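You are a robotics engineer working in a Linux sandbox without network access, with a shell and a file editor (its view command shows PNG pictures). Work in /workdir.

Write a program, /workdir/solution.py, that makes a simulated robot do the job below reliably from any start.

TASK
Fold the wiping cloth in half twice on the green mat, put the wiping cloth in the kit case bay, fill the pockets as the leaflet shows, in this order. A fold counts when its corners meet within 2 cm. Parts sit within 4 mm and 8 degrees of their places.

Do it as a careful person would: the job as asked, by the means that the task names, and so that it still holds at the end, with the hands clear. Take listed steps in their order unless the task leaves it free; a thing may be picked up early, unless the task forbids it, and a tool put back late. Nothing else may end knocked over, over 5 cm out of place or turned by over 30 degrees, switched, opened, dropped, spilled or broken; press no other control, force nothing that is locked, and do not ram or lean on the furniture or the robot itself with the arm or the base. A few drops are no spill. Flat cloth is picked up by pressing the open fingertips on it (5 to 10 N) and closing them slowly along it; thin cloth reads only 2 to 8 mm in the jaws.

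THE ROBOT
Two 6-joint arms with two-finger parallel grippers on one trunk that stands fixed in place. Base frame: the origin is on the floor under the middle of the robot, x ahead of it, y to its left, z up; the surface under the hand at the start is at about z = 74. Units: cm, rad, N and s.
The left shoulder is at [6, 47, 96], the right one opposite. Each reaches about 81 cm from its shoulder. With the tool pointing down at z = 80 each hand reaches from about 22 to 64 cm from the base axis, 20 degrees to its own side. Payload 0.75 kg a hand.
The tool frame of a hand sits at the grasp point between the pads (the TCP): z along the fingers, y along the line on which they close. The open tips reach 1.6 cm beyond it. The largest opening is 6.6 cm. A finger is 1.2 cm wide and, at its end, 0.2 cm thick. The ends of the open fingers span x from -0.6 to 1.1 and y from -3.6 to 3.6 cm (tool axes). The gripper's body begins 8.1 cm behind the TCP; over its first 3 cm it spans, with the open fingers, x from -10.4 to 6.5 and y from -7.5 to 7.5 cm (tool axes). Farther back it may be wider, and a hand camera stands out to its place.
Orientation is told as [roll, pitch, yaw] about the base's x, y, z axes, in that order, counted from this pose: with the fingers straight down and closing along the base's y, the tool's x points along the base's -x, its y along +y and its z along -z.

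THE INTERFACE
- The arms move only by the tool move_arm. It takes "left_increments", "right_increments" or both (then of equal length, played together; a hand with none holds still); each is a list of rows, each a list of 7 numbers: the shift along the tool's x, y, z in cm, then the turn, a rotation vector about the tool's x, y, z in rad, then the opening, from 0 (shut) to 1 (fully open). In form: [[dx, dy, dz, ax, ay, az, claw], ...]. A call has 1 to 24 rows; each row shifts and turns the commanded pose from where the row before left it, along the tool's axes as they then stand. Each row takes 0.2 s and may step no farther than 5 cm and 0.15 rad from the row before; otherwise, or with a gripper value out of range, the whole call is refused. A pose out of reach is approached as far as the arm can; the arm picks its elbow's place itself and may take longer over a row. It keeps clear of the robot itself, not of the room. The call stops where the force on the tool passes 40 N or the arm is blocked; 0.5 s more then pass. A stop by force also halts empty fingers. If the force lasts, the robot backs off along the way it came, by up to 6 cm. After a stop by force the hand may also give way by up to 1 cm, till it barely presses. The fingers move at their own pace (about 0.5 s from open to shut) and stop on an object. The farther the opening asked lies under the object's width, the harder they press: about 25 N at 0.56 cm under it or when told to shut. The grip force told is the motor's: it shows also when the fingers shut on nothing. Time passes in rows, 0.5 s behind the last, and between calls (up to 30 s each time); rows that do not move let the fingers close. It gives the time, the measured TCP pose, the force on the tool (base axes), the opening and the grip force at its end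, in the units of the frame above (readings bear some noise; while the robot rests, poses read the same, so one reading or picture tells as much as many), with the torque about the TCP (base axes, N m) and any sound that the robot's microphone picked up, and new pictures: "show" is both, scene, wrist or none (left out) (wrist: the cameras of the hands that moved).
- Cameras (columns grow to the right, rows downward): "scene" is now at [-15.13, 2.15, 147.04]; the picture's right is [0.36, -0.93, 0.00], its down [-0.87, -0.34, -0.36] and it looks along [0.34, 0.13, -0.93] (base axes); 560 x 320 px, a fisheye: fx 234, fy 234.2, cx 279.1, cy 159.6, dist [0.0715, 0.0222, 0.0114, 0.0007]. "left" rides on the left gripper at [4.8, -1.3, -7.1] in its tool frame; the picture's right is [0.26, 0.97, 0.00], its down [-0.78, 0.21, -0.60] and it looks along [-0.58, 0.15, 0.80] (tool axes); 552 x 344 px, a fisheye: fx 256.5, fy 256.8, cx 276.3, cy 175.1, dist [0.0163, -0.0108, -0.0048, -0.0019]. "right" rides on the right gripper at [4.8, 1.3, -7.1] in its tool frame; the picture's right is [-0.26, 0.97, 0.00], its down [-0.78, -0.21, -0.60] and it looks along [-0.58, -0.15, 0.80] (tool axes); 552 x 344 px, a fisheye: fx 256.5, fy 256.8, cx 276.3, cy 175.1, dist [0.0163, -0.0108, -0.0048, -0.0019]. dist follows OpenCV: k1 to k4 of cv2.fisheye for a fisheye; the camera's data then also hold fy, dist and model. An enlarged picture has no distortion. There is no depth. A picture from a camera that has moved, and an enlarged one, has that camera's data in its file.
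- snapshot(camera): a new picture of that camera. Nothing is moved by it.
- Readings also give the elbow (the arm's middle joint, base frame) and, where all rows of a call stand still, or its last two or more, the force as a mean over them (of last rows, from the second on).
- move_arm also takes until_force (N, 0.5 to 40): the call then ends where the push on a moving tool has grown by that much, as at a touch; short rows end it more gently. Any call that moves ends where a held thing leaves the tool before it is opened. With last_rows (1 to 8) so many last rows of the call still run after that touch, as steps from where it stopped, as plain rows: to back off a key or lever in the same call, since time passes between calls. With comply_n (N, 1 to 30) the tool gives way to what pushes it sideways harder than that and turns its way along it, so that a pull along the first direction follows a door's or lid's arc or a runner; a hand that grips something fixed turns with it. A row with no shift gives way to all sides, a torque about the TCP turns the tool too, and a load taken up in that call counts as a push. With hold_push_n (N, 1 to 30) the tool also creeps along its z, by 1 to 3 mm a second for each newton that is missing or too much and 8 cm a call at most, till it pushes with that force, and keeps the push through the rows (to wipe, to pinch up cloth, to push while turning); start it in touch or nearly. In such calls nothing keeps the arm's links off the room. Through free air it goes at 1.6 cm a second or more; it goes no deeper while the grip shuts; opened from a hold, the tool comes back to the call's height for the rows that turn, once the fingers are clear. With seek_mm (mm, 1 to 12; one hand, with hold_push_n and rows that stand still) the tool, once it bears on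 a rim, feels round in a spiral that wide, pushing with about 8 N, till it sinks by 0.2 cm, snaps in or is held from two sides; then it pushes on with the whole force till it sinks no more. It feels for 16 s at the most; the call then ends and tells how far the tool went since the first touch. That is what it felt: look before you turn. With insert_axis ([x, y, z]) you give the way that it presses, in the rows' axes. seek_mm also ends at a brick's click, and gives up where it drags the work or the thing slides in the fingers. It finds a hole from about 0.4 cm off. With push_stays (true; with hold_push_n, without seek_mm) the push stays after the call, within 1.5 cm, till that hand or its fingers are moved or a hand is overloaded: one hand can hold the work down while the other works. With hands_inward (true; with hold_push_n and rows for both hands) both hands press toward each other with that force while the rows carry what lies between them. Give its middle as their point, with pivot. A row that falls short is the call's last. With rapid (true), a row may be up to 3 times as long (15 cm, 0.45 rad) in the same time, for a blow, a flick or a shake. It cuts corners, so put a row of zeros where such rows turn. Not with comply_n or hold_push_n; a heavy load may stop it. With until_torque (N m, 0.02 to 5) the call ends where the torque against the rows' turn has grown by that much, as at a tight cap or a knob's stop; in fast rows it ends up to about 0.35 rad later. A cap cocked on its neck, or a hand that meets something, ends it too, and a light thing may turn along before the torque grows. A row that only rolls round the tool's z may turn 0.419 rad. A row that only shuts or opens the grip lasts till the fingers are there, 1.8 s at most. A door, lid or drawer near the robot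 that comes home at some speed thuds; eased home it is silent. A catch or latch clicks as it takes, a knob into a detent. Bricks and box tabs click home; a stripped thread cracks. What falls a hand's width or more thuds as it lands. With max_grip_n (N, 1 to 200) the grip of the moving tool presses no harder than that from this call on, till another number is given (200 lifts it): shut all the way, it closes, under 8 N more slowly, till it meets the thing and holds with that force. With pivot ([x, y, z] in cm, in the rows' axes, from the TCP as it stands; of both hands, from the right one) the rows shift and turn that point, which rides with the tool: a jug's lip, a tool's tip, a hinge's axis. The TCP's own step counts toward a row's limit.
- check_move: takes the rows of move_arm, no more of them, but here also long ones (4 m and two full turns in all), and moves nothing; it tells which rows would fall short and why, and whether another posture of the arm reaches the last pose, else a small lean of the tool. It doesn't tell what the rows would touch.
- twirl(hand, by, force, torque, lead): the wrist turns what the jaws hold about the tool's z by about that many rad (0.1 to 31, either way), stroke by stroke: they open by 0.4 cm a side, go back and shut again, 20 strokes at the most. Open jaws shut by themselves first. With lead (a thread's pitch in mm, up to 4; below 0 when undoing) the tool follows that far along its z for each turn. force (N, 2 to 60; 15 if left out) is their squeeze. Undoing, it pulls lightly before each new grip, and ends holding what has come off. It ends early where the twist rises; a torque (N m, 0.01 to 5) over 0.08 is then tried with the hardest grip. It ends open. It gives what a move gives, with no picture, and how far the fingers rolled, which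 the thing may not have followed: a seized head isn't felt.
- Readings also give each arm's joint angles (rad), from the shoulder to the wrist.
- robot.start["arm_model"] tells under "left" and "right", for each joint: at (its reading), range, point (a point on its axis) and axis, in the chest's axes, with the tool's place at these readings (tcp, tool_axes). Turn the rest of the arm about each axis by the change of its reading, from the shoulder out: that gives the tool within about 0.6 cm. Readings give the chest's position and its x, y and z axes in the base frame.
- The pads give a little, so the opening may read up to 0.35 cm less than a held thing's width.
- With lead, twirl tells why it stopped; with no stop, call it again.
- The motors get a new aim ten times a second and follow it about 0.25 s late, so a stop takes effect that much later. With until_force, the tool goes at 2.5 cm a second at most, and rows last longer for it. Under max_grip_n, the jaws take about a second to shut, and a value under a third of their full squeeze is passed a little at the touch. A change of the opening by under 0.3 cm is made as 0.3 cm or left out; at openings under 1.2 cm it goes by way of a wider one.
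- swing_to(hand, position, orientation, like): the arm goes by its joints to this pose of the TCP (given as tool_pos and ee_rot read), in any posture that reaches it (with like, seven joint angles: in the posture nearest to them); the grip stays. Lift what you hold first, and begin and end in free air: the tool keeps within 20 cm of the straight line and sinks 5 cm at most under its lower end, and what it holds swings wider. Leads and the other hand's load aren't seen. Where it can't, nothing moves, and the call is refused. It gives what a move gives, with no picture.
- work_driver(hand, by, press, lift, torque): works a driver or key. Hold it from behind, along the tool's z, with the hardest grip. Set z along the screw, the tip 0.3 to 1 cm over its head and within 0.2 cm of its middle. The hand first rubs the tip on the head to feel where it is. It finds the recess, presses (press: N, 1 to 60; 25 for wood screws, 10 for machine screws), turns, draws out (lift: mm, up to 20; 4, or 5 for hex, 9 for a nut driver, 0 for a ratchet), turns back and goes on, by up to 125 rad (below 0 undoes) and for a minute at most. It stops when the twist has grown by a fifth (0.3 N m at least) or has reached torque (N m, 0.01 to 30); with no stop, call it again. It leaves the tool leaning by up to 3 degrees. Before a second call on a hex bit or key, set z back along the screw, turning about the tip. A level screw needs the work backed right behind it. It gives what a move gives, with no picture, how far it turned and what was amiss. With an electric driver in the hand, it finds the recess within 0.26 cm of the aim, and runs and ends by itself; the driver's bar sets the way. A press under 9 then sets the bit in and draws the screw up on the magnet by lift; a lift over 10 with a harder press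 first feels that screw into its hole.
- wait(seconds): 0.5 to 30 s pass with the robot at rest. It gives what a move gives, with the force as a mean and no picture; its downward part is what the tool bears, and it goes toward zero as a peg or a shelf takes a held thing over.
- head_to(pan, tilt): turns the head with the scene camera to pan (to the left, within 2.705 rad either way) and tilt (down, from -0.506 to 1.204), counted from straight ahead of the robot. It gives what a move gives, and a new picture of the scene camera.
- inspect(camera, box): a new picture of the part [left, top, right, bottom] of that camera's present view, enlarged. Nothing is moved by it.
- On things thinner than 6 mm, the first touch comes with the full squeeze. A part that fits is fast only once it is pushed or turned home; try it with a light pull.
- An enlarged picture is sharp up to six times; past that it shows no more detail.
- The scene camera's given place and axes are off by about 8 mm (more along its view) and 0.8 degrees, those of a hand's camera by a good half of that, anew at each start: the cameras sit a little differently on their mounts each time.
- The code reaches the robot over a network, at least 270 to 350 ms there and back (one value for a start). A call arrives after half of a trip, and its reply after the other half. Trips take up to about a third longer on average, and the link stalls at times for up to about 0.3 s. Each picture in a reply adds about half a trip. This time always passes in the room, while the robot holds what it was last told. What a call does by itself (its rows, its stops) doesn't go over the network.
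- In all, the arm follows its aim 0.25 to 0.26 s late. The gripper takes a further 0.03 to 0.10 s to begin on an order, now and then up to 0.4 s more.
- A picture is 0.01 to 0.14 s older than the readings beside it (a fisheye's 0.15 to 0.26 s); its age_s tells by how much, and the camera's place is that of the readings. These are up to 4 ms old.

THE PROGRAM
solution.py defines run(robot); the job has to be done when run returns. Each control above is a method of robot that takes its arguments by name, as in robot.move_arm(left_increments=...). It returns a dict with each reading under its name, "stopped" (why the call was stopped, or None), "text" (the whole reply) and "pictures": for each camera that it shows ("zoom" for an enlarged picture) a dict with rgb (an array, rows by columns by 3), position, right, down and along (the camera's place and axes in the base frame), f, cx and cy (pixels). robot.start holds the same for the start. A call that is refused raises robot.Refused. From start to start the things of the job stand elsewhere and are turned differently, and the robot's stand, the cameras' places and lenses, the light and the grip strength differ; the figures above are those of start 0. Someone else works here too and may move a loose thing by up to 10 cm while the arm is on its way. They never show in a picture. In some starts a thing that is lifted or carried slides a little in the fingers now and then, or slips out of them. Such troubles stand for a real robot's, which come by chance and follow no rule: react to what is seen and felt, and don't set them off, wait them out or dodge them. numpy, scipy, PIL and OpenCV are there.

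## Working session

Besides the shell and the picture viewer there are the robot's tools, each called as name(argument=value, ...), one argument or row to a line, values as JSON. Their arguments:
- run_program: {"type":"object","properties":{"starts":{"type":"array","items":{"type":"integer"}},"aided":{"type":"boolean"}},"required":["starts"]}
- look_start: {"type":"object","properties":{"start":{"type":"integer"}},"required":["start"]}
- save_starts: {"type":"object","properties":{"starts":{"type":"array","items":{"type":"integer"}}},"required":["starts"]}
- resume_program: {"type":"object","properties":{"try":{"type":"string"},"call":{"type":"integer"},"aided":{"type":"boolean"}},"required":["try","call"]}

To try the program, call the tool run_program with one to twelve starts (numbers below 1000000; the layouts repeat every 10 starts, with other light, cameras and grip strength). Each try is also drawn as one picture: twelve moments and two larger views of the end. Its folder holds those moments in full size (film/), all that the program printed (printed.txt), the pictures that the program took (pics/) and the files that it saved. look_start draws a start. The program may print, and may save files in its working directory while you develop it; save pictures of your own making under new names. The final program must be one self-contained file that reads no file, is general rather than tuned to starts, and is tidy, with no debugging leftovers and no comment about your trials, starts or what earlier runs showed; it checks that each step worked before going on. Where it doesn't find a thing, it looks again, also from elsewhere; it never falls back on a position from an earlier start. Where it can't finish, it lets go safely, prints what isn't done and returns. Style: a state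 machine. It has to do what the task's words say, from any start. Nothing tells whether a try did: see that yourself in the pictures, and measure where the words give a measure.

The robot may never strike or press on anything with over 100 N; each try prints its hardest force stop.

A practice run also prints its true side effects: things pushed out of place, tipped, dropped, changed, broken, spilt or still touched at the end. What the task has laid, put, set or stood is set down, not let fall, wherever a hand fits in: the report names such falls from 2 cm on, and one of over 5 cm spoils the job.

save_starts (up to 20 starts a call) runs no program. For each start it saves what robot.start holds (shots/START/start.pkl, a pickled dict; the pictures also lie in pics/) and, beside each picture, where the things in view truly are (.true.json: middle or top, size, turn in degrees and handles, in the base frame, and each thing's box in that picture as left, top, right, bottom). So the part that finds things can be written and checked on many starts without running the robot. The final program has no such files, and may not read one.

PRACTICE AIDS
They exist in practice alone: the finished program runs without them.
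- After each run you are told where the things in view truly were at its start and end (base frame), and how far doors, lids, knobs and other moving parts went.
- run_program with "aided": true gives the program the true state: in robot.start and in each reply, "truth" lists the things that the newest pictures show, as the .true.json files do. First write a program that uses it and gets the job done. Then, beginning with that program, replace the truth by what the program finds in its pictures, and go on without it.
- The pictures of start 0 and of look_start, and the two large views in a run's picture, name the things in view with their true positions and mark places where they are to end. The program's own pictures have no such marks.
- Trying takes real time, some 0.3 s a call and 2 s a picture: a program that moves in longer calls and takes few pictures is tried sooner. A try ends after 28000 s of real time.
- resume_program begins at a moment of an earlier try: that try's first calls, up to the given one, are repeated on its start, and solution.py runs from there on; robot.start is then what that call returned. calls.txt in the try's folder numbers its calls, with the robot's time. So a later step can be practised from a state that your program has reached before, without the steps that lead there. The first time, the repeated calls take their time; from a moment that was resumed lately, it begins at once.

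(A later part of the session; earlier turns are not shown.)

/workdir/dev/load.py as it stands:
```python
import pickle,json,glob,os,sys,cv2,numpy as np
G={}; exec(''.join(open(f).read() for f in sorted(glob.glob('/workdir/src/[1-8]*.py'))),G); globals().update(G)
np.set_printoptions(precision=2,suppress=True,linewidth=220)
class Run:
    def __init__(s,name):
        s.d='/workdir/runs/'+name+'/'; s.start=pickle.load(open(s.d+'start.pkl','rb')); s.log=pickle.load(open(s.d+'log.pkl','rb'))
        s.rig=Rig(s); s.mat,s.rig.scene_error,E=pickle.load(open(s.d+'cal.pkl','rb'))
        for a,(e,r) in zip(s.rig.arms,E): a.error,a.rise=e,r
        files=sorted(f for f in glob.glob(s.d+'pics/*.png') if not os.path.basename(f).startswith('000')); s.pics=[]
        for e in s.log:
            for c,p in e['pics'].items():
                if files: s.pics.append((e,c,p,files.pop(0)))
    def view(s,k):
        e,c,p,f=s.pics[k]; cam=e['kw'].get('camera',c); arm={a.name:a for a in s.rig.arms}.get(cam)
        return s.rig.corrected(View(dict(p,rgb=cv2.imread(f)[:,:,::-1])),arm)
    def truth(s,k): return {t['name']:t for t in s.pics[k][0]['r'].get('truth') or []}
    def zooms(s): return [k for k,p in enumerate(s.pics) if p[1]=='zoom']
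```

View /workdir/view/a.png

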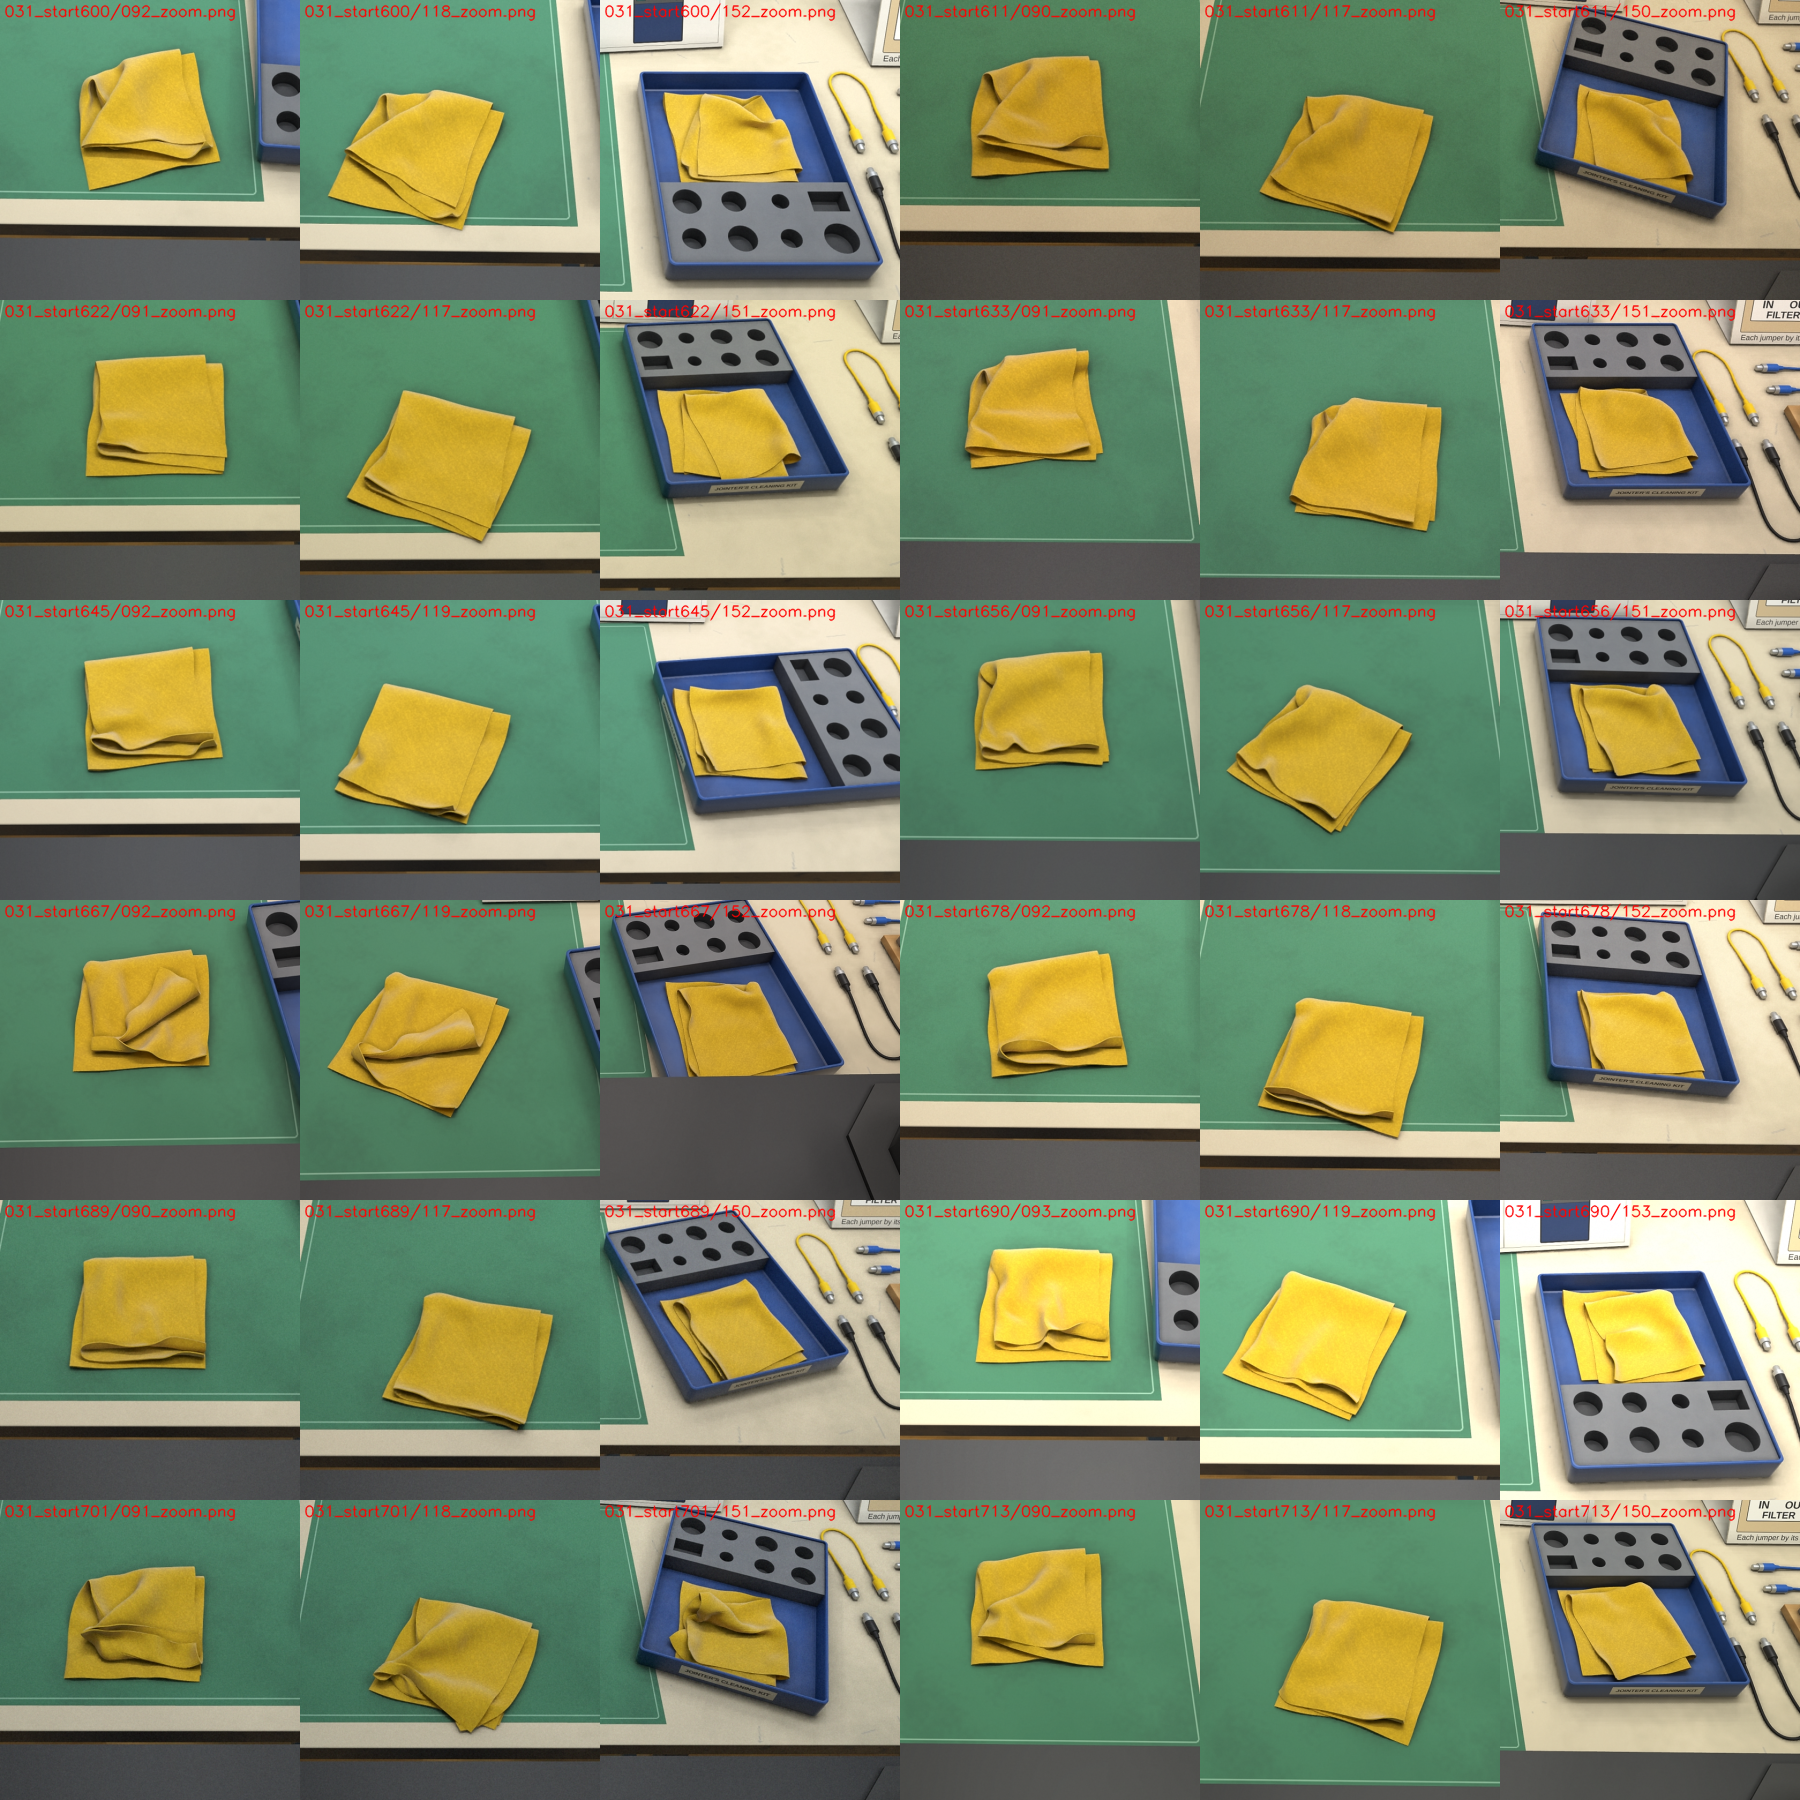

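```bash
cd /workdir && cat dev/pic.py; python3 dev/pic.py view/a.png 4 480 '031_start6[78]*' lift2 top2 laid2 fold2
```

```text
"pic.py out cols size RUNGLOB tag...: montage of the zooms logged under these tags"
import sys,glob,re
exec(open('/workdir/dev/load.py').read()); sys.path.insert(0,'/workdir/dev'); from mont import mont
F=[]
for g in sys.argv[4].split(','):
  for d in sorted(glob.glob('/workdir/runs/'+g)):
    r=Run(os.path.basename(d)); T={m[1]:int(m[0]) for m in re.findall(r'## (\d+) (\w+)',open(d+'/log.txt').read())}
    for t in sys.argv[5:]:
        t,_,o=t.partition('@'); ks=[k for k,p in enumerate(r.pics) if p[0]['n']==T.get(t)]
        if ks: F.append(r.pics[ks[0]+int(o or 0)][3])
mont(F,sys.argv[1],int(sys.argv[2]),int(sys.argv[3]))
```

View /workdir/view/a.png

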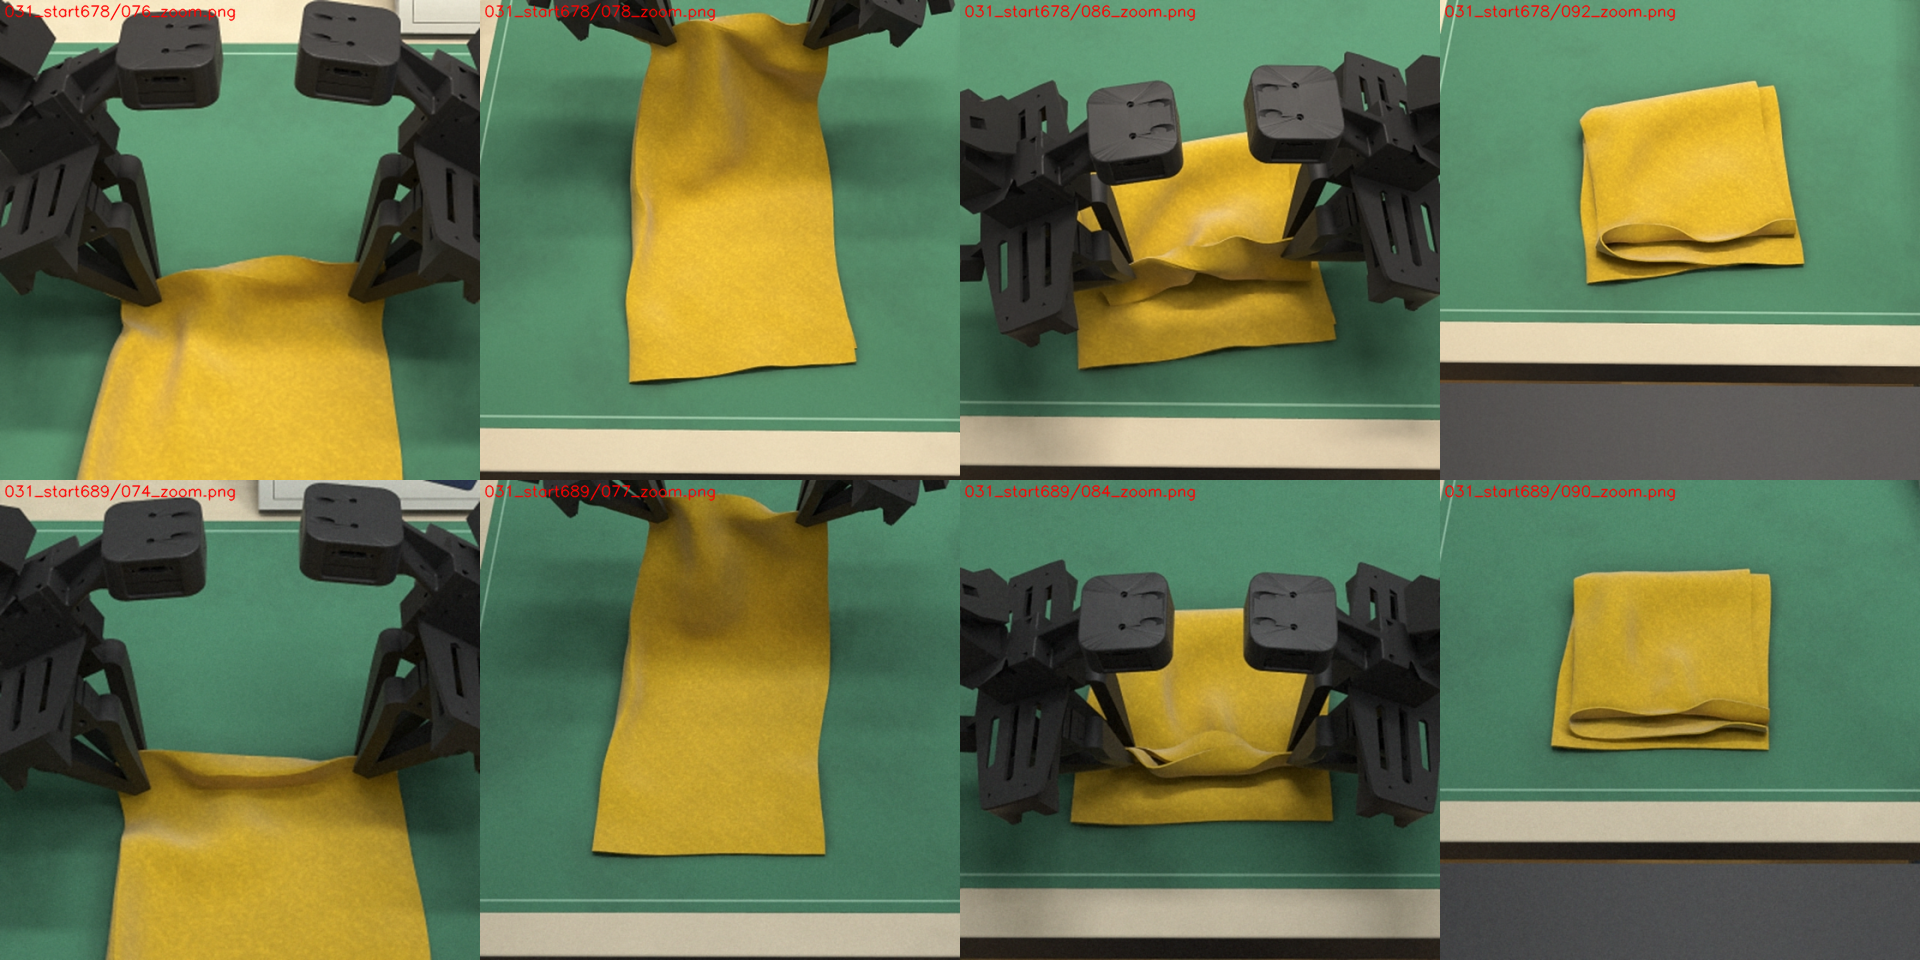

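```bash
cd /workdir && python3 - <<'E'
import glob,re
for d in sorted(glob.glob('runs/02[6-9]_*')+glob.glob('runs/03[01]_*')):
    try: t=open(d+'/log.txt').read()
    except: continue
    m=re.search(r'MISS2 (\[\[.*?\]\])',t)
    if not m: continue
    g=re.findall(r'LIFT (\w) .*gap ([\d.]+)',t[:m.start()])
    v=re.search(r'VAR (.*)',t); dp=re.search(r'depth (.*)',t)
    print(d[5:].replace('_start',':'),m[1].replace(' ',''),''.join(a+b+' ' for a,b in g[2:]),re.sub(r"[' {}]|000000000\d+","",v[1])[:60] if v else '')
E
```

```text
026:503 [[6.4,1.5,1.0],[0.4,0.0,0.1],[-0.4,-0.1,0.2],[6.8,1.8,2.7]]  1
027:503 [[5.9,1.9,1.1],[0.4,0.1,0.1],[-0.4,-0.1,0.2],[4.4,1.5,2.7]]  2
028:1 [[1.9,0.8,2.1],[0.3,0.1,0.1],[-0.4,-0.0,0.2],[-1.0,1.1,0.5]] r0.3 l0.44  facing:1,side:0.55,lead:0.1
028:105 [[-1.4,1.2,1.4],[0.2,0.1,0.1],[-0.2,-0.1,0.2],[-1.8,0.1,0.4]] r0.34 l0.23  facing:1,side:0.55,lead:0.1,op2:4.2,hem:3.2
028:25 [[2.2,-0.4,2.3],[0.4,0.2,0.1],[-0.4,-0.2,0.2],[0.9,-0.7,2.2]] r0.42 l0.43  facing:1,side:0.55,lead:0.1,spine:4
028:33 [[0.7,1.0,2.3],[0.7,-0.2,0.1],[-0.7,0.1,0.2],[-0.6,1.5,0.4]] r0.28 l0.42  facing:1,side:0.55,lead:-0.15
028:66 [[0.2,1.1,2.2],[0.6,0.0,0.1],[-0.5,-0.1,0.1],[-2.2,0.9,0.7]] r0.35 l0.43  facing:-1,side:0.2,lead:0.1
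028:81 [[1.2,0.8,1.6],[0.2,0.0,0.1],[-0.2,-0.1,0.2],[-1.4,0.1,0.7]] r0.7 l0.47  facing:-1,side:0.3,lead:0.1,spine:4
029:1 [[2.4,-0.1,1.6],[0.4,0.1,0.1],[-0.4,-0.1,0.2],[0.6,-0.2,0.5]] r0.3 l0.22  op2:4.2,hem:4.6,mode:scoop,inset3:5
029:103 [[1.0,-0.2,0.7],[0.6,0.2,0.1],[-0.6,-0.2,0.1],[0.3,-0.5,0.4]] r0.26 l0.29  op2:3.8,hem:4.2,mode:across,inset3:6,op3:6.6,deep3:2.5
029:115 [[17.6,13.9,0.1],[-0.1,0.6,0.1],[0.2,-0.6,0.1],[0.8,0.0,1.7]] r0.16 l0.16  op2:3.4,hem:3.8,mode:across,inset3:6,op3:6.6,deep3:2.5
029:23 [[2.9,-1.6,1.3],[-0.1,1.3,0.1],[0.1,-1.3,0.3],[1.8,-1.5,1.7]] r0.18 l0.22  op2:3.4,hem:3.8,mode:scoop,inset3:5
029:35 [[10.5,5.6,1.9],[0.4,0.1,0.1],[-0.4,-0.1,0.2],[0.7,2.2,1.7]] r0.17 l0.33  op2:4.2,hem:4.6,mode:scoop,face:array([1.,0.,0.]),inset3:8
029:46 [[1.0,0.6,1.4],[0.6,0.4,0.1],[-0.6,-0.4,0.1],[-1.5,-0.3,0.4]] r0.35 l0.35  op2:3.8,hem:4.2,mode:scoop,face:array([1.,0.,0.]),inset3:8
029:57 [[1.2,0.3,1.3],[0.4,0.0,0.1],[-0.3,-0.0,0.2],[0.7,-0.8,0.5]] r0.31 l0.31  op2:3.4,hem:3.8,mode:scoop,face:array([1.,0.,0.]),inset3:8
029:68 [[0.0,5.9,1.0],[0.4,0.0,0.1],[-0.4,0.0,0.4],[1.0,2.3,1.8]] r0.19 l0.32  op2:4.2,hem:4.6,mode:along,inset3:6,op3:6.0,deep3:1.2
029:79 [[1.8,1.5,1.4],[0.2,0.0,0.1],[-0.2,-0.0,0.2],[-1.2,0.5,0.5]] r0.23 l0.22  op2:3.8,hem:4.2,mode:along,inset3:6,op3:6.0,deep3:1.2
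029:80 [[2.6,-0.3,0.7],[0.4,0.2,0.1],[-0.4,-0.1,0.2],[2.2,0.4,1.3]] r0.15 l0.17  op2:3.4,hem:3.8,mode:along,inset3:6,op3:6.0,deep3:1.2
029:91 [[2.9,-0.4,1.0],[0.4,-0.2,0.1],[-0.4,0.2,0.2],[0.4,0.4,0.5]] r0.23 l0.23  op2:4.2,hem:4.6,mode:across,inset3:6,op3:6.6,deep3:2.5
030:201 [[0.4,0.1,1.2],[0.4,0.0,0.1],[-0.4,0.0,0.2],[-0.9,-0.3,0.6]] r0.3 l0.3  op2:3.8,hem:3.2,op3:4.5,high3:6.8,lead3:0.65PS
030:211 [[2.1,0.5,1.7],[0.4,0.1,0.1],[-0.4,-0.0,0.7],[0.2,0.5,1.3]] r0.33  single:1,inset:5,op2:4.6,hem:3.6,side:0.2,op3:6.6,high3:6.8,
030:222 [[3.2,0.6,0.7],[0.5,0.1,0.1],[-0.5,-0.1,0.1],[-0.3,0.3,0.7]] r0.35  single:1,inset:7.5,op2:4.6,hem:3.6,side:0.2,op3:4.5,high3:20
030:233 [[-0.4,1.1,1.4],[0.4,0.1,0.1],[-0.4,-0.1,0.2],[-1.9,0.3,1.2]] r0.23 l0.27  inset:4,op2:4.2,hem:3.4,op3:4.5,high3:6.8,lead3:0.3PS
030:245 [[11.3,9.8,1.4],[0.5,0.1,0.1],[-0.5,-0.2,0.1],[-2.0,0.7,1.2]] r0.24 l0.38  op2:3.8,hem:3.2,op3:6.6,high3:6.8,lead3:0.65SI
030:256 [[21.6,-6.3,0.1],[-0.4,0.5,0.1],[0.4,-0.4,0.3],[0.8,1.1,1.1]] r0.24  single:1,inset:5,op2:4.6,hem:3.6,side:0.2,op3:4.5,high3:20,l
030:268 [[1.8,1.8,1.6],[0.3,0.1,0.1],[-0.4,-0.1,0.2],[-2.2,1.7,1.2]] r0.25  single:1,inset:7.5,op2:4.6,hem:3.6,side:0.2,op3:4.5,high3:6.
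030:279 [[2.4,1.0,0.7],[0.2,-0.0,0.1],[-0.2,0.0,0.2],[1.7,1.8,2.7]] r0.26 l0.22  inset:4,op2:4.2,hem:3.4,op3:4.5,high3:6.8,lead3:0.65SI
030:281 [[1.8,0.4,2.1],[0.3,0.1,0.1],[-0.3,-0.2,0.2],[-0.2,-0.2,0.8]] r0.29 l0.27  op2:3.8,hem:3.2,op3:4.5,high3:20,lead3:0.3IP
030:293 [[-0.9,1.2,1.8],[0.5,0.1,0.1],[-0.5,-0.2,0.1],[-2.6,0.0,1.0]] r0.32  single:1,inset:5,op2:4.6,hem:3.6,side:0.2,op3:4.5,high3:6.8,
030:305 [[0.8,0.6,1.8],[0.4,0.0,0.1],[-0.4,-0.1,0.1],[-0.7,-0.3,1.1]] r0.32  single:1,inset:7.5,op2:4.6,hem:3.6,side:0.2,op3:4.5,high3:6.
030:316 [[1.5,1.0,1.8],[0.3,0.1,0.1],[-0.3,-0.1,0.2],[-2.5,-0.1,0.1]] r0.44 l0.32  inset:4,op2:4.2,hem:3.4,op3:6.6,high3:6.8,lead3:0.65IP
031:600 [[1.2,1.5,1.4],[0.7,0.1,0.1],[-0.7,-0.1,0.1],[0.4,1.8,2.8]] r0.26 l0.34  op2:4.4,hem:3.8,thick2:0.08,force2:7,iron:2,strokes:((12,10)
031:611 [[2.8,0.3,1.9],[0.3,-0.1,0.1],[-0.4,0.2,0.1],[-0.6,-0.2,0.6]] r0.34 l0.32  op2:5.2,hem:4.6,thick2:0.08,force2:7,iron:4,strokes:((12,10)
031:622 [[1.2,-0.5,0.6],[0.5,0.0,0.1],[-0.6,0.0,0.1],[-0.5,-0.1,0.6]] r0.3 l0.24  op2:4.4,hem:3.8,thick2:0.2,force2:7,iron:4,strokes:((12,10),
031:633 [[-0.6,1.5,1.9],[0.5,0.1,0.1],[-0.5,-0.0,0.1],[-1.8,1.0,0.5]] r0.29 l0.36  op2:5.2,hem:4.6,thick2:0.2,force2:7,iron:2,strokes:((12,10),
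031:645 [[1.7,0.9,2.2],[0.5,0.1,0.1],[-0.4,-0.1,0.2],[0.8,1.0,2.2]] r0.45 l0.3  op2:4.4,hem:3.8,thick2:0.08,force2:12,iron:2,strokes:((13,6)
031:656 [[0.6,1.2,2.0],[0.5,-0.0,0.1],[-0.4,0.0,0.3],[-1.1,1.0,0.5]] r0.29 l0.9  op2:5.2,hem:4.6,thick2:0.08,force2:12,iron:4,strokes:((13,6)
031:667 [[12.8,5.4,1.6],[0.5,0.0,0.1],[-0.5,-0.0,0.2],[0.0,0.2,1.9]] r0.2 l0.53  op2:4.4,hem:3.8,thick2:0.2,force2:12,iron:4,strokes:((13,6),
031:678 [[1.7,0.2,2.0],[0.6,-0.1,0.1],[-0.6,0.0,0.1],[-1.0,-0.3,0.4]] r0.31 l0.41  op2:5.2,hem:4.6,thick2:0.2,force2:12,iron:2,strokes:((13,6),
031:689 [[2.0,-0.2,2.0],[0.3,0.1,0.1],[-0.3,-0.1,0.2],[0.6,0.2,1.9]] r0.43 l0.84  op2:4.4,hem:3.8,thick2:0.08,force2:12,iron:2,strokes:((12,10
031:690 [[2.7,0.2,2.0],[0.4,0.0,0.1],[-0.4,-0.1,0.2],[-0.1,0.3,0.6]] r0.29 l0.29  op2:5.2,hem:4.6,thick2:0.08,force2:12,iron:4,strokes:((12,10
031:701 [[5.0,0.0,2.0],[0.4,-0.1,0.1],[-0.4,0.1,0.2],[3.9,0.4,1.5]] r0.24 l0.34  op2:4.4,hem:3.8,thick2:0.2,force2:12,iron:4,strokes:((12,10)
031:713 [[1.8,0.9,2.0],[0.6,0.0,0.1],[-0.6,0.0,0.1],[-1.6,-0.1,0.4]] r0.31 l0.34  op2:5.2,hem:4.6,thick2:0.2,force2:12,iron:2,strokes:((12,10)
```

```bash
cd /workdir && python3 dev/pic.py view/a.png 4 480 '031_start6[02][02],031_start6[14][15]' lift2 laid2; ls runs/031_start622/pics | tr '\n' ' ' | cut -c1-1500
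```

```text
000_left.json 000_left.png 000_right.json 000_right.png 000_scene.json 000_scene.png 002_scene.json 002_scene.png 003_zoom.json 003_zoom.png 005_left.json 005_left.png 006_right.json 006_right.png 009_left.json 009_left.png 010_right.json 010_right.png 012_left.json 012_left.png 013_right.json 013_right.png 016_left.json 016_left.png 017_right.json 017_right.png 019_left.json 019_left.png 020_right.json 020_right.png 023_left.json 023_left.png 024_right.json 024_right.png 026_zoom.json 026_zoom.png 049_zoom.json 049_zoom.png 062_zoom.json 062_zoom.png 075_zoom.json 075_zoom.png 078_zoom.json 078_zoom.png 080_zoom.json 080_zoom.png 085_zoom.json 085_zoom.png 091_zoom.json 091_zoom.png 101_zoom.json 101_zoom.png 103_zoom.json 103_zoom.png 113_zoom.json 113_zoom.png 117_zoom.json 117_zoom.png 129_zoom.json 129_zoom.png 139_zoom.json 139_zoom.png 143_zoom.json 143_zoom.png 145_zoom.json 145_zoom.png 151_zoom.json 151_zoom.png 
```

View /workdir/view/a.png

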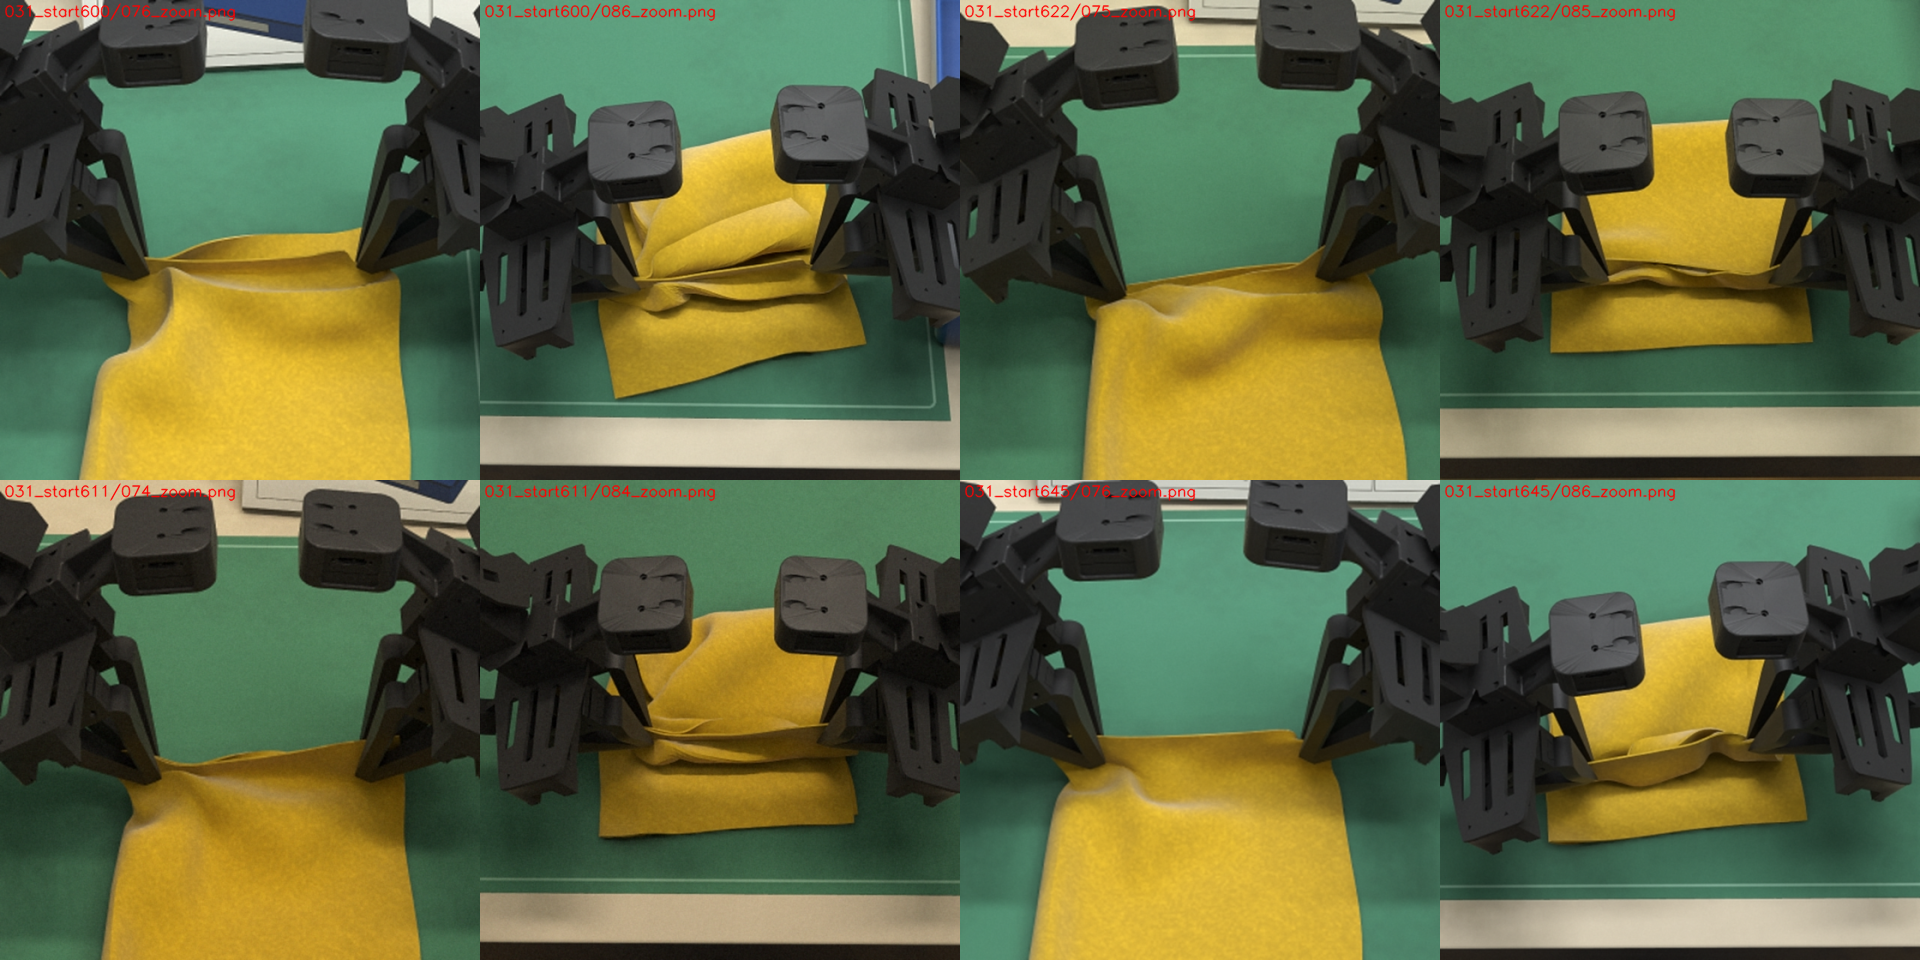

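```bash
cd /workdir && for r in $(ls runs | cut -c1-3 | uniq | tail -20); do echo "$r: $(ls -d runs/${r}_* | wc -l) $(cat runs/${r}_*/log.txt 2>/dev/null | grep -o '## [0-9]* [a-z0-9]*' | cut -d' ' -f3 | awk '!s[$0]++' | tr '\n' ' ' | cut -c1-150)"; done; ls dev
```

```text
012: 8 start lifted1 hang1 fold1 up2 laid2 fold2 hang3 over laid3 bay 
013: 12 start lifted1 hang1 fold1 lifted2 hang2 laid2 fold2 hang3 laid3 bay 
014: 8 start hang1 half1 laid1 fold1 hang2 half2 laid2 fold2 hang3 laid3 bay 
015: 8 start fold1 fix1 up2 laid2 fold2 
016: 8 start placed pulled1 up1 laid1 fold1 turned pulled2 up2 laid2 fold2 
017: 8 start placed pulled1 up1 laid1 fold1 turned pulled2 up2 laid2 fold2 hang3 laid3 bay 
018: 1 fold2 hang3 half3 laid3 bay 
019: 1 fold1 pat up end 
020: 8 start placed hang1 fold1 hang2 fold2 half3 in3 bay 
021: 10 start placed lift1 hang1 fold1 turned lift2 hang2 fold2 tent 
022: 12 start placed lift1 hang1 fold1 turned lift2 hang2 fold2 lift3 half3 in3 bay 
023: 12 start placed lift1 hang1 fold1 turned lift2 hang2 fold2 lift3 half3 in3 bay 
024: 12 start fold1 turned fold2 twisted lift3 half3 in3 bay 
025: 1 land open fold2 
026: 1 land open swept fold2 
027: 1 land open fold2 
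028: 12 start fold1 turned lift2 top2 up2 laid2 fold2 
029: 12 start fold1 turned lift2 top2 up2 laid2 fold2 twisted lift3 half3 in3 bay 
030: 12 start fold1 turned lift2 top2 up2 laid2 fold2 post twisted lift3 half3 in3 bay 
031: 12 start fold1 turned lift2 top2 up2 laid2 fold2 iron0 iron1 iron2 ironed twisted lift3 half3 in3 bay 
a1.py
a2.py
a3.py
a4.py
an6.py
base.py
build.sh
cal.pkl
common.py
dry.py
e1.py
e10.py
e11.py
e12.py
e13.py
e14.py
e15.py
e16.py
e17.py
e18.py
e19.py
e2.py
e20.py
e3.py
e4.py
e5.py
e6.py
e7.py
e8.py
e9.py
f1.py
g1.py
k.py
kin.py
load.py
m.sh
mont.py
off.py
overview.py
pic.py
prim.py
prim2.py
prim3.py
prim4.py
prim5.py
prim6.py
prim7.py
prim8.py
res.py
s.sh
spy.py
st.py
sum.sh
t_cal.py
vis0.py
xlib.py
```

```bash
cd /workdir && python3 dev/pic.py view/a.png 8 240 '014_*,020_*' hang2 fold2; for d in runs/014_* runs/020_*; do echo $d $(grep -m1 'VAR' $d/log.txt | cut -c1-100) $(grep -m1 '## .* fold2' $d/log.txt | sed 's/.*\]\] //' | cut -c1-100); done; cat dev/res.py; sed -n 1,60p runs/020_start*/solution.py >/dev/null; grep -n "def main" -A45 $(ls -d runs/020_* | head -1)/solution.py | cut -c1-220
```

```text
runs/014_start600 VAR 4.8 0.3 0.28 77.2 [1.8 2.2 6. 7.8 8. 9.8]
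runs/014_start614 VAR 4.3 0
runs/014_start625 VAR 4.3 0.3 0.26 78.2 [1.5 5.2 5.4 5.4 5.9 6.8]
runs/014_start637 VAR 4.8 0
runs/014_start704 VAR 4.8 0.3
runs/014_start715 VAR 4.3 0 0.28 77.2 [1.3 2. 2.9 3.1 3.8 4.6]
runs/014_start723 VAR 4.3 0.3
runs/014_start731 VAR 4.8 0 0.27 78.1 [1.5 2.5 5. 5.9 6. 6.3]
runs/020_start405 VAR 6.6 15 0 -1 0.2 78.4 [ 2.9 3.7 5.7 13.8 16.8 17.8]
runs/020_start414 VAR 5.2 15 0 -1 0.24 80.3 [ 2.4 6.2 7. 15.3 17.7 20.2]
runs/020_start420 VAR 6.6 24 0 -1 0.2 79.5 [3.1 7.2 8. 8. 8.7 9. ]
runs/020_start437 VAR 5.2 24 0 -1
runs/020_start501 VAR 6.6 15 1 -1 0.25 79.9 [ 3.9 10.5 12.8 15. 17.9 19.3]
runs/020_start513 VAR 5.2 15 1 -1 0.25 79.0 [ 4.7 6.9 8.2 11.2 11.6 15.8]
runs/020_start526 VAR 6.6 24 1 -1
runs/020_start532 VAR 5.2 24 1 -1 0.26 80.4 [ 7.1 7.8 8.7 13.6 14. 19. ]
RUNNO=int(os.getcwd().split('/')[-1][:3]) if 'start' in os.getcwd() else 0
def resume(robot,run):
    d='/workdir/runs/'+run+'/'; now=robot.start; robot.start=pickle.load(open(d+'start.pkl','rb')); rig=Rig(robot)
    mat,rig.scene_error,E=pickle.load(open(d+'cal.pkl','rb')); pickle.dump((mat,rig.scene_error,E),open('cal.pkl','wb')); pickle.dump(robot.start,open('start.pkl','wb'))
    rig.aim_head(0,.8)
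    for a,(e,r) in zip(rig.arms,E): a.error,a.rise,a.aim,a.opening=e,r,a.read.R,a.gap if a.squeeze<1 else 0.
    return rig,mat
738:def main(robot):
739-    rig=Rig(robot); mat=survey(rig); L,R=rig.arms; v=NO//10%10
740-    op2,f2=[(6.6,15),(5.2,15),(6.6,24),(5.2,24)][v%4]; mode=NO//100%2; way=-1; note('VAR',op2,f2,mode,way)
741-    rig.move({a:[a.upright([34,33*a.side,98],-1.2*a.side)] for a in rig.arms})
742-    C=cloth(rig,'start'); c=C.mean(0); x,y=axes(C); Y=[7,2,2,3,3,2,3,4.5,2,2][NO%10]
743-    if c[0]>45: slide(rig,{a:c+y*a.side*12 for a in rig.arms},c,[mat[0]-4.5,Y],-heading(x),74.15); park(rig); C=cloth(rig,'placed',c,44); c=C.mean(0); x,y=axes(C)
744-    d=np.array([way,0,0.]); X=39
745-    if not fold_mid(rig,{a:(c+y*a.side*14.1,heading(x)-1.571*a.side) for a in rig.arms},4.3,6,d,-heading(x),np.array([X+8*way,Y,0]),.15,'1'): return
746-    letgo(rig,rig.arms,d); park(rig)
747-    c=np.array([X,Y,74]); C=cloth(rig,'fold1',c,44); note('MISS1',(C[3]-C[0])[:2],(C[2]-C[1])[:2])
748-    y=unit((C[0]+C[3]-C[1]-C[2])*[1,1,0]); x=np.cross(y,UP); c=C.mean(0)+x*way*8; lo,hi=scan(rig,c,x,-12,12,z=74.5); c=c+x*(lo+hi)/2
749-    d=np.array([0,-1.,0])
750-    if not fold_mid(rig,{R:(c,heading(x))},op2,f2,d,-heading(x),np.array([X,Y-6,0]),.35,'2'): return
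751-    C=cloth(rig,'fold2',np.array([X,Y+2,74]),30); note('MISS2',(C-C.mean(0))[:,:2].round(1).tolist(),spread(C))
752-    to_bay(rig,d,op2/2-.3,mode)
```

View /workdir/view/a.png

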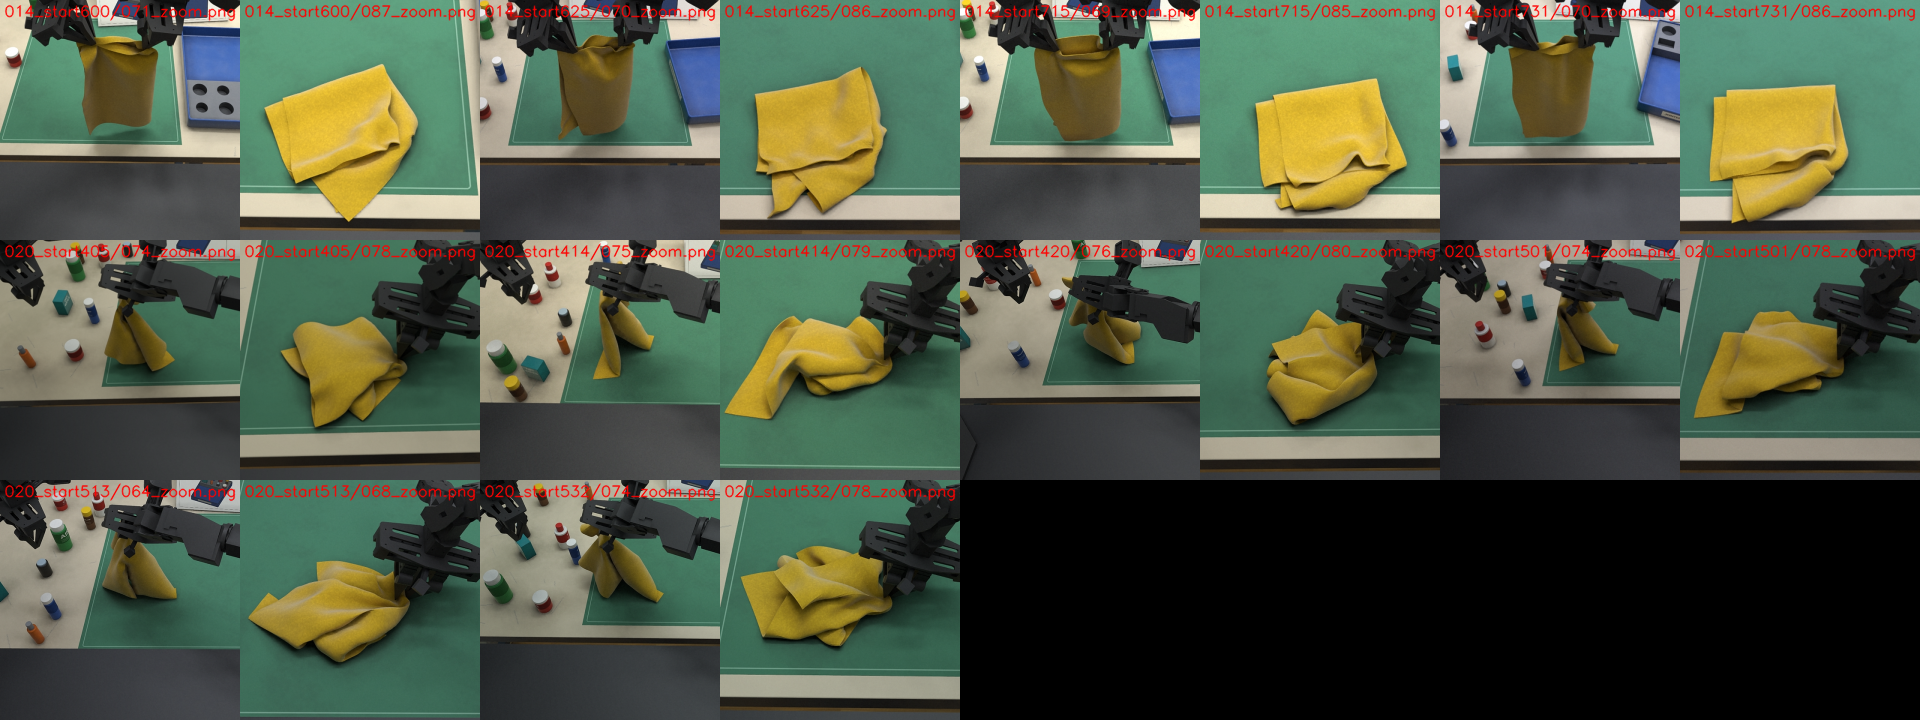

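```bash
cd /workdir && python3 dev/pic.py view/a.png 9 215 '021_*,022_*' lift2 hang2 fold2; for d in runs/021_* runs/022_* runs/023_*; do echo $d $(grep -m1 'VAR' $d/log.txt | cut -c1-60) $(grep -m1 'MISS2' $d/log.txt | cut -c1-90); done
```

```text
runs/021_start605 VAR 1.0 12 0
runs/021_start611 VAR 2.0 12 0 MISS2 [[1.5, -0.1], [-0.2, 0.7], [-0.9, -0.7], [-0.4, -0.1]] pairs [2. 1.6 1.9 0.9] diag
runs/021_start620 VAR 1.0 20 0
runs/021_start637 VAR 2.0 20 0 MISS2 [[1.6, -0.2], [0.4, 1.2], [-1.2, -0.4], [-0.8, -0.8]] pairs [2.5 2.3 1.9 0.6] diag [
runs/021_start644 VAR 1.0 12 1 MISS2 [[4.4, 3.2], [1.7, 6.5], [-3.9, -3.9], [-2.2, -5.7]] pairs [11.1 11.8 4.3 2.5] dia
runs/021_start653 VAR 2.0 12 1 MISS2 [[0.1, -0.6], [1.3, 1.2], [2.0, 0.5], [-3.4, -1.3]] pairs [3.6 1.6 2.3 5.7] diag [2.
runs/021_start666 VAR 1.0 20 1 MISS2 [[-0.3, -1.5], [2.2, 2.7], [0.4, 0.0], [-2.2, -1.4]] pairs [1.9 3.2 4.9 3. ] diag [1
runs/021_start672 VAR 2.0 20 1 MISS2 [[3.3, 0.4], [-2.6, -0.0], [-2.4, -0.6], [1.8, 0.3]] pairs [1.5 0.7 5.9 4.3] diag [5
runs/021_start708 VAR 1.0 12 0 MISS2 [[5.8, 3.0], [-2.8, 5.7], [-2.6, -3.2], [-0.4, -5.4]] pairs [10.4 8.9 9. 3.1] di
runs/021_start749 VAR 1.0 12 1 MISS2 [[1.9, 2.8], [1.6, 3.2], [0.6, -1.8], [-4.1, -4.2]] pairs [9.2 5.1 0.5 5.3] diag [4.
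runs/022_start801 VAR A 0 MISS2 [[6.8, 3.8], [-5.9, 3.8], [-0.7, -1.2], [-0.1, -6.3]] pairs [12.2 7.2 12.7 5.1] di
runs/022_start812 VAR B 0 MISS2 [[4.9, 14.3], [-2.4, 5.5], [-3.6, -11.1], [1.0, -8.6]] pairs [23.2 16.6 11.4 5.2] d
runs/022_start823 VAR C 0 MISS2 [[7.4, 6.1], [0.0, 1.8], [-8.5, -1.2], [1.1, -6.7]] pairs [14.3 9. 8.6 11.1] diag
runs/022_start834 VAR F 0 MISS2 [[3.7, 1.4], [-1.2, 3.4], [-2.0, -3.0], [-0.3, -2.0]] pairs [5.3 6.8 5.7 2. ] diag [
runs/022_start847 VAR A 1 MISS2 [[-0.7, 9.1], [-2.8, 7.0], [1.2, -9.0], [2.4, -7.2]] pairs [16.6 16.5 3. 2.2] dia
runs/022_start858 VAR B 1 MISS2 [[4.3, 14.4], [-3.6, 3.7], [-0.8, -8.8], [0.1, -9.3]] pairs [24.1 12.8 13.3 1. ] di
runs/022_start869 VAR C 1 MISS2 [[6.6, 0.3], [-6.0, 10.8], [-3.4, -3.4], [2.7, -7.7]] pairs [ 8.9 14.4 16.4 7.5] di
runs/022_start870 VAR F 1 MISS2 [[4.5, -2.0], [-2.3, 0.8], [-4.0, 0.4], [1.8, 0.8]] pairs [3.9 1.7 7.3 5.8] diag [8.
runs/022_start885 VAR A 0 MISS2 [[6.7, 8.5], [-4.7, 6.9], [-3.9, -9.2], [1.8, -6.1]] pairs [15.4 16.1 11.5 6.5] dia
runs/022_start896 VAR B 0 MISS2 [[4.5, 3.4], [-2.3, -1.8], [-3.9, -3.8], [1.6, 2.3]] pairs [3.1 2.5 8.6 8.1] diag [1
runs/022_start921 VAR C 0
runs/022_start972 VAR F 1 MISS2 [[1.0, -0.4], [0.2, 0.2], [-0.7, 0.4], [-0.4, -0.0]] pairs [1.5 0.9 1. 0.7] diag [1
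runs/023_start301 VAR 1.5 4.6
runs/023_start309 VAR 1.5 4.6
runs/023_start310 VAR 2.5 4.6
runs/023_start312 VAR 2.5 4.6
runs/023_start323 VAR 3.3 4.6 MISS2 [[-0.0, -2.8], [-1.3, -1.1], [-0.0, -0.2], [1.4, 4.1]] pairs [7. 1.7 2.4 4.8] diag
runs/023_start325 VAR 3.3 4.6 MISS2 [[-0.4, -3.8], [0.2, -4.4], [4.2, 5.8], [-3.9, 2.4]] pairs [ 7.2 10.9 0.8 8.7] dia
runs/023_start334 VAR 1.5 6 MISS2 [[0.4, -7.9], [3.1, -6.6], [2.2, 7.2], [-5.6, 7.2]] pairs [16.2 13.8 3. 7.9] diag
runs/023_start336 VAR 1.5 6
runs/023_start341 VAR 2.5 6 MISS2 [[-1.7, -0.9], [-0.2, -0.5], [1.3, 0.0], [0.6, 1.4]] pairs [3.3 1.6 1.6 1.6] diag [3
runs/023_start347 VAR 2.5 6
runs/023_start352 VAR 3.3 6 MISS2 [[-2.0, -2.3], [1.1, 0.6], [2.2, 2.3], [-1.2, -0.5]] pairs [2. 2. 4.2 4.4] diag [6
runs/023_start358 VAR 3.3 6 MISS2 [[-3.2, -2.8], [1.3, 0.9], [2.9, 2.1], [-0.9, -0.1]] pairs [3.5 2. 5.8 4.4] diag [7
```

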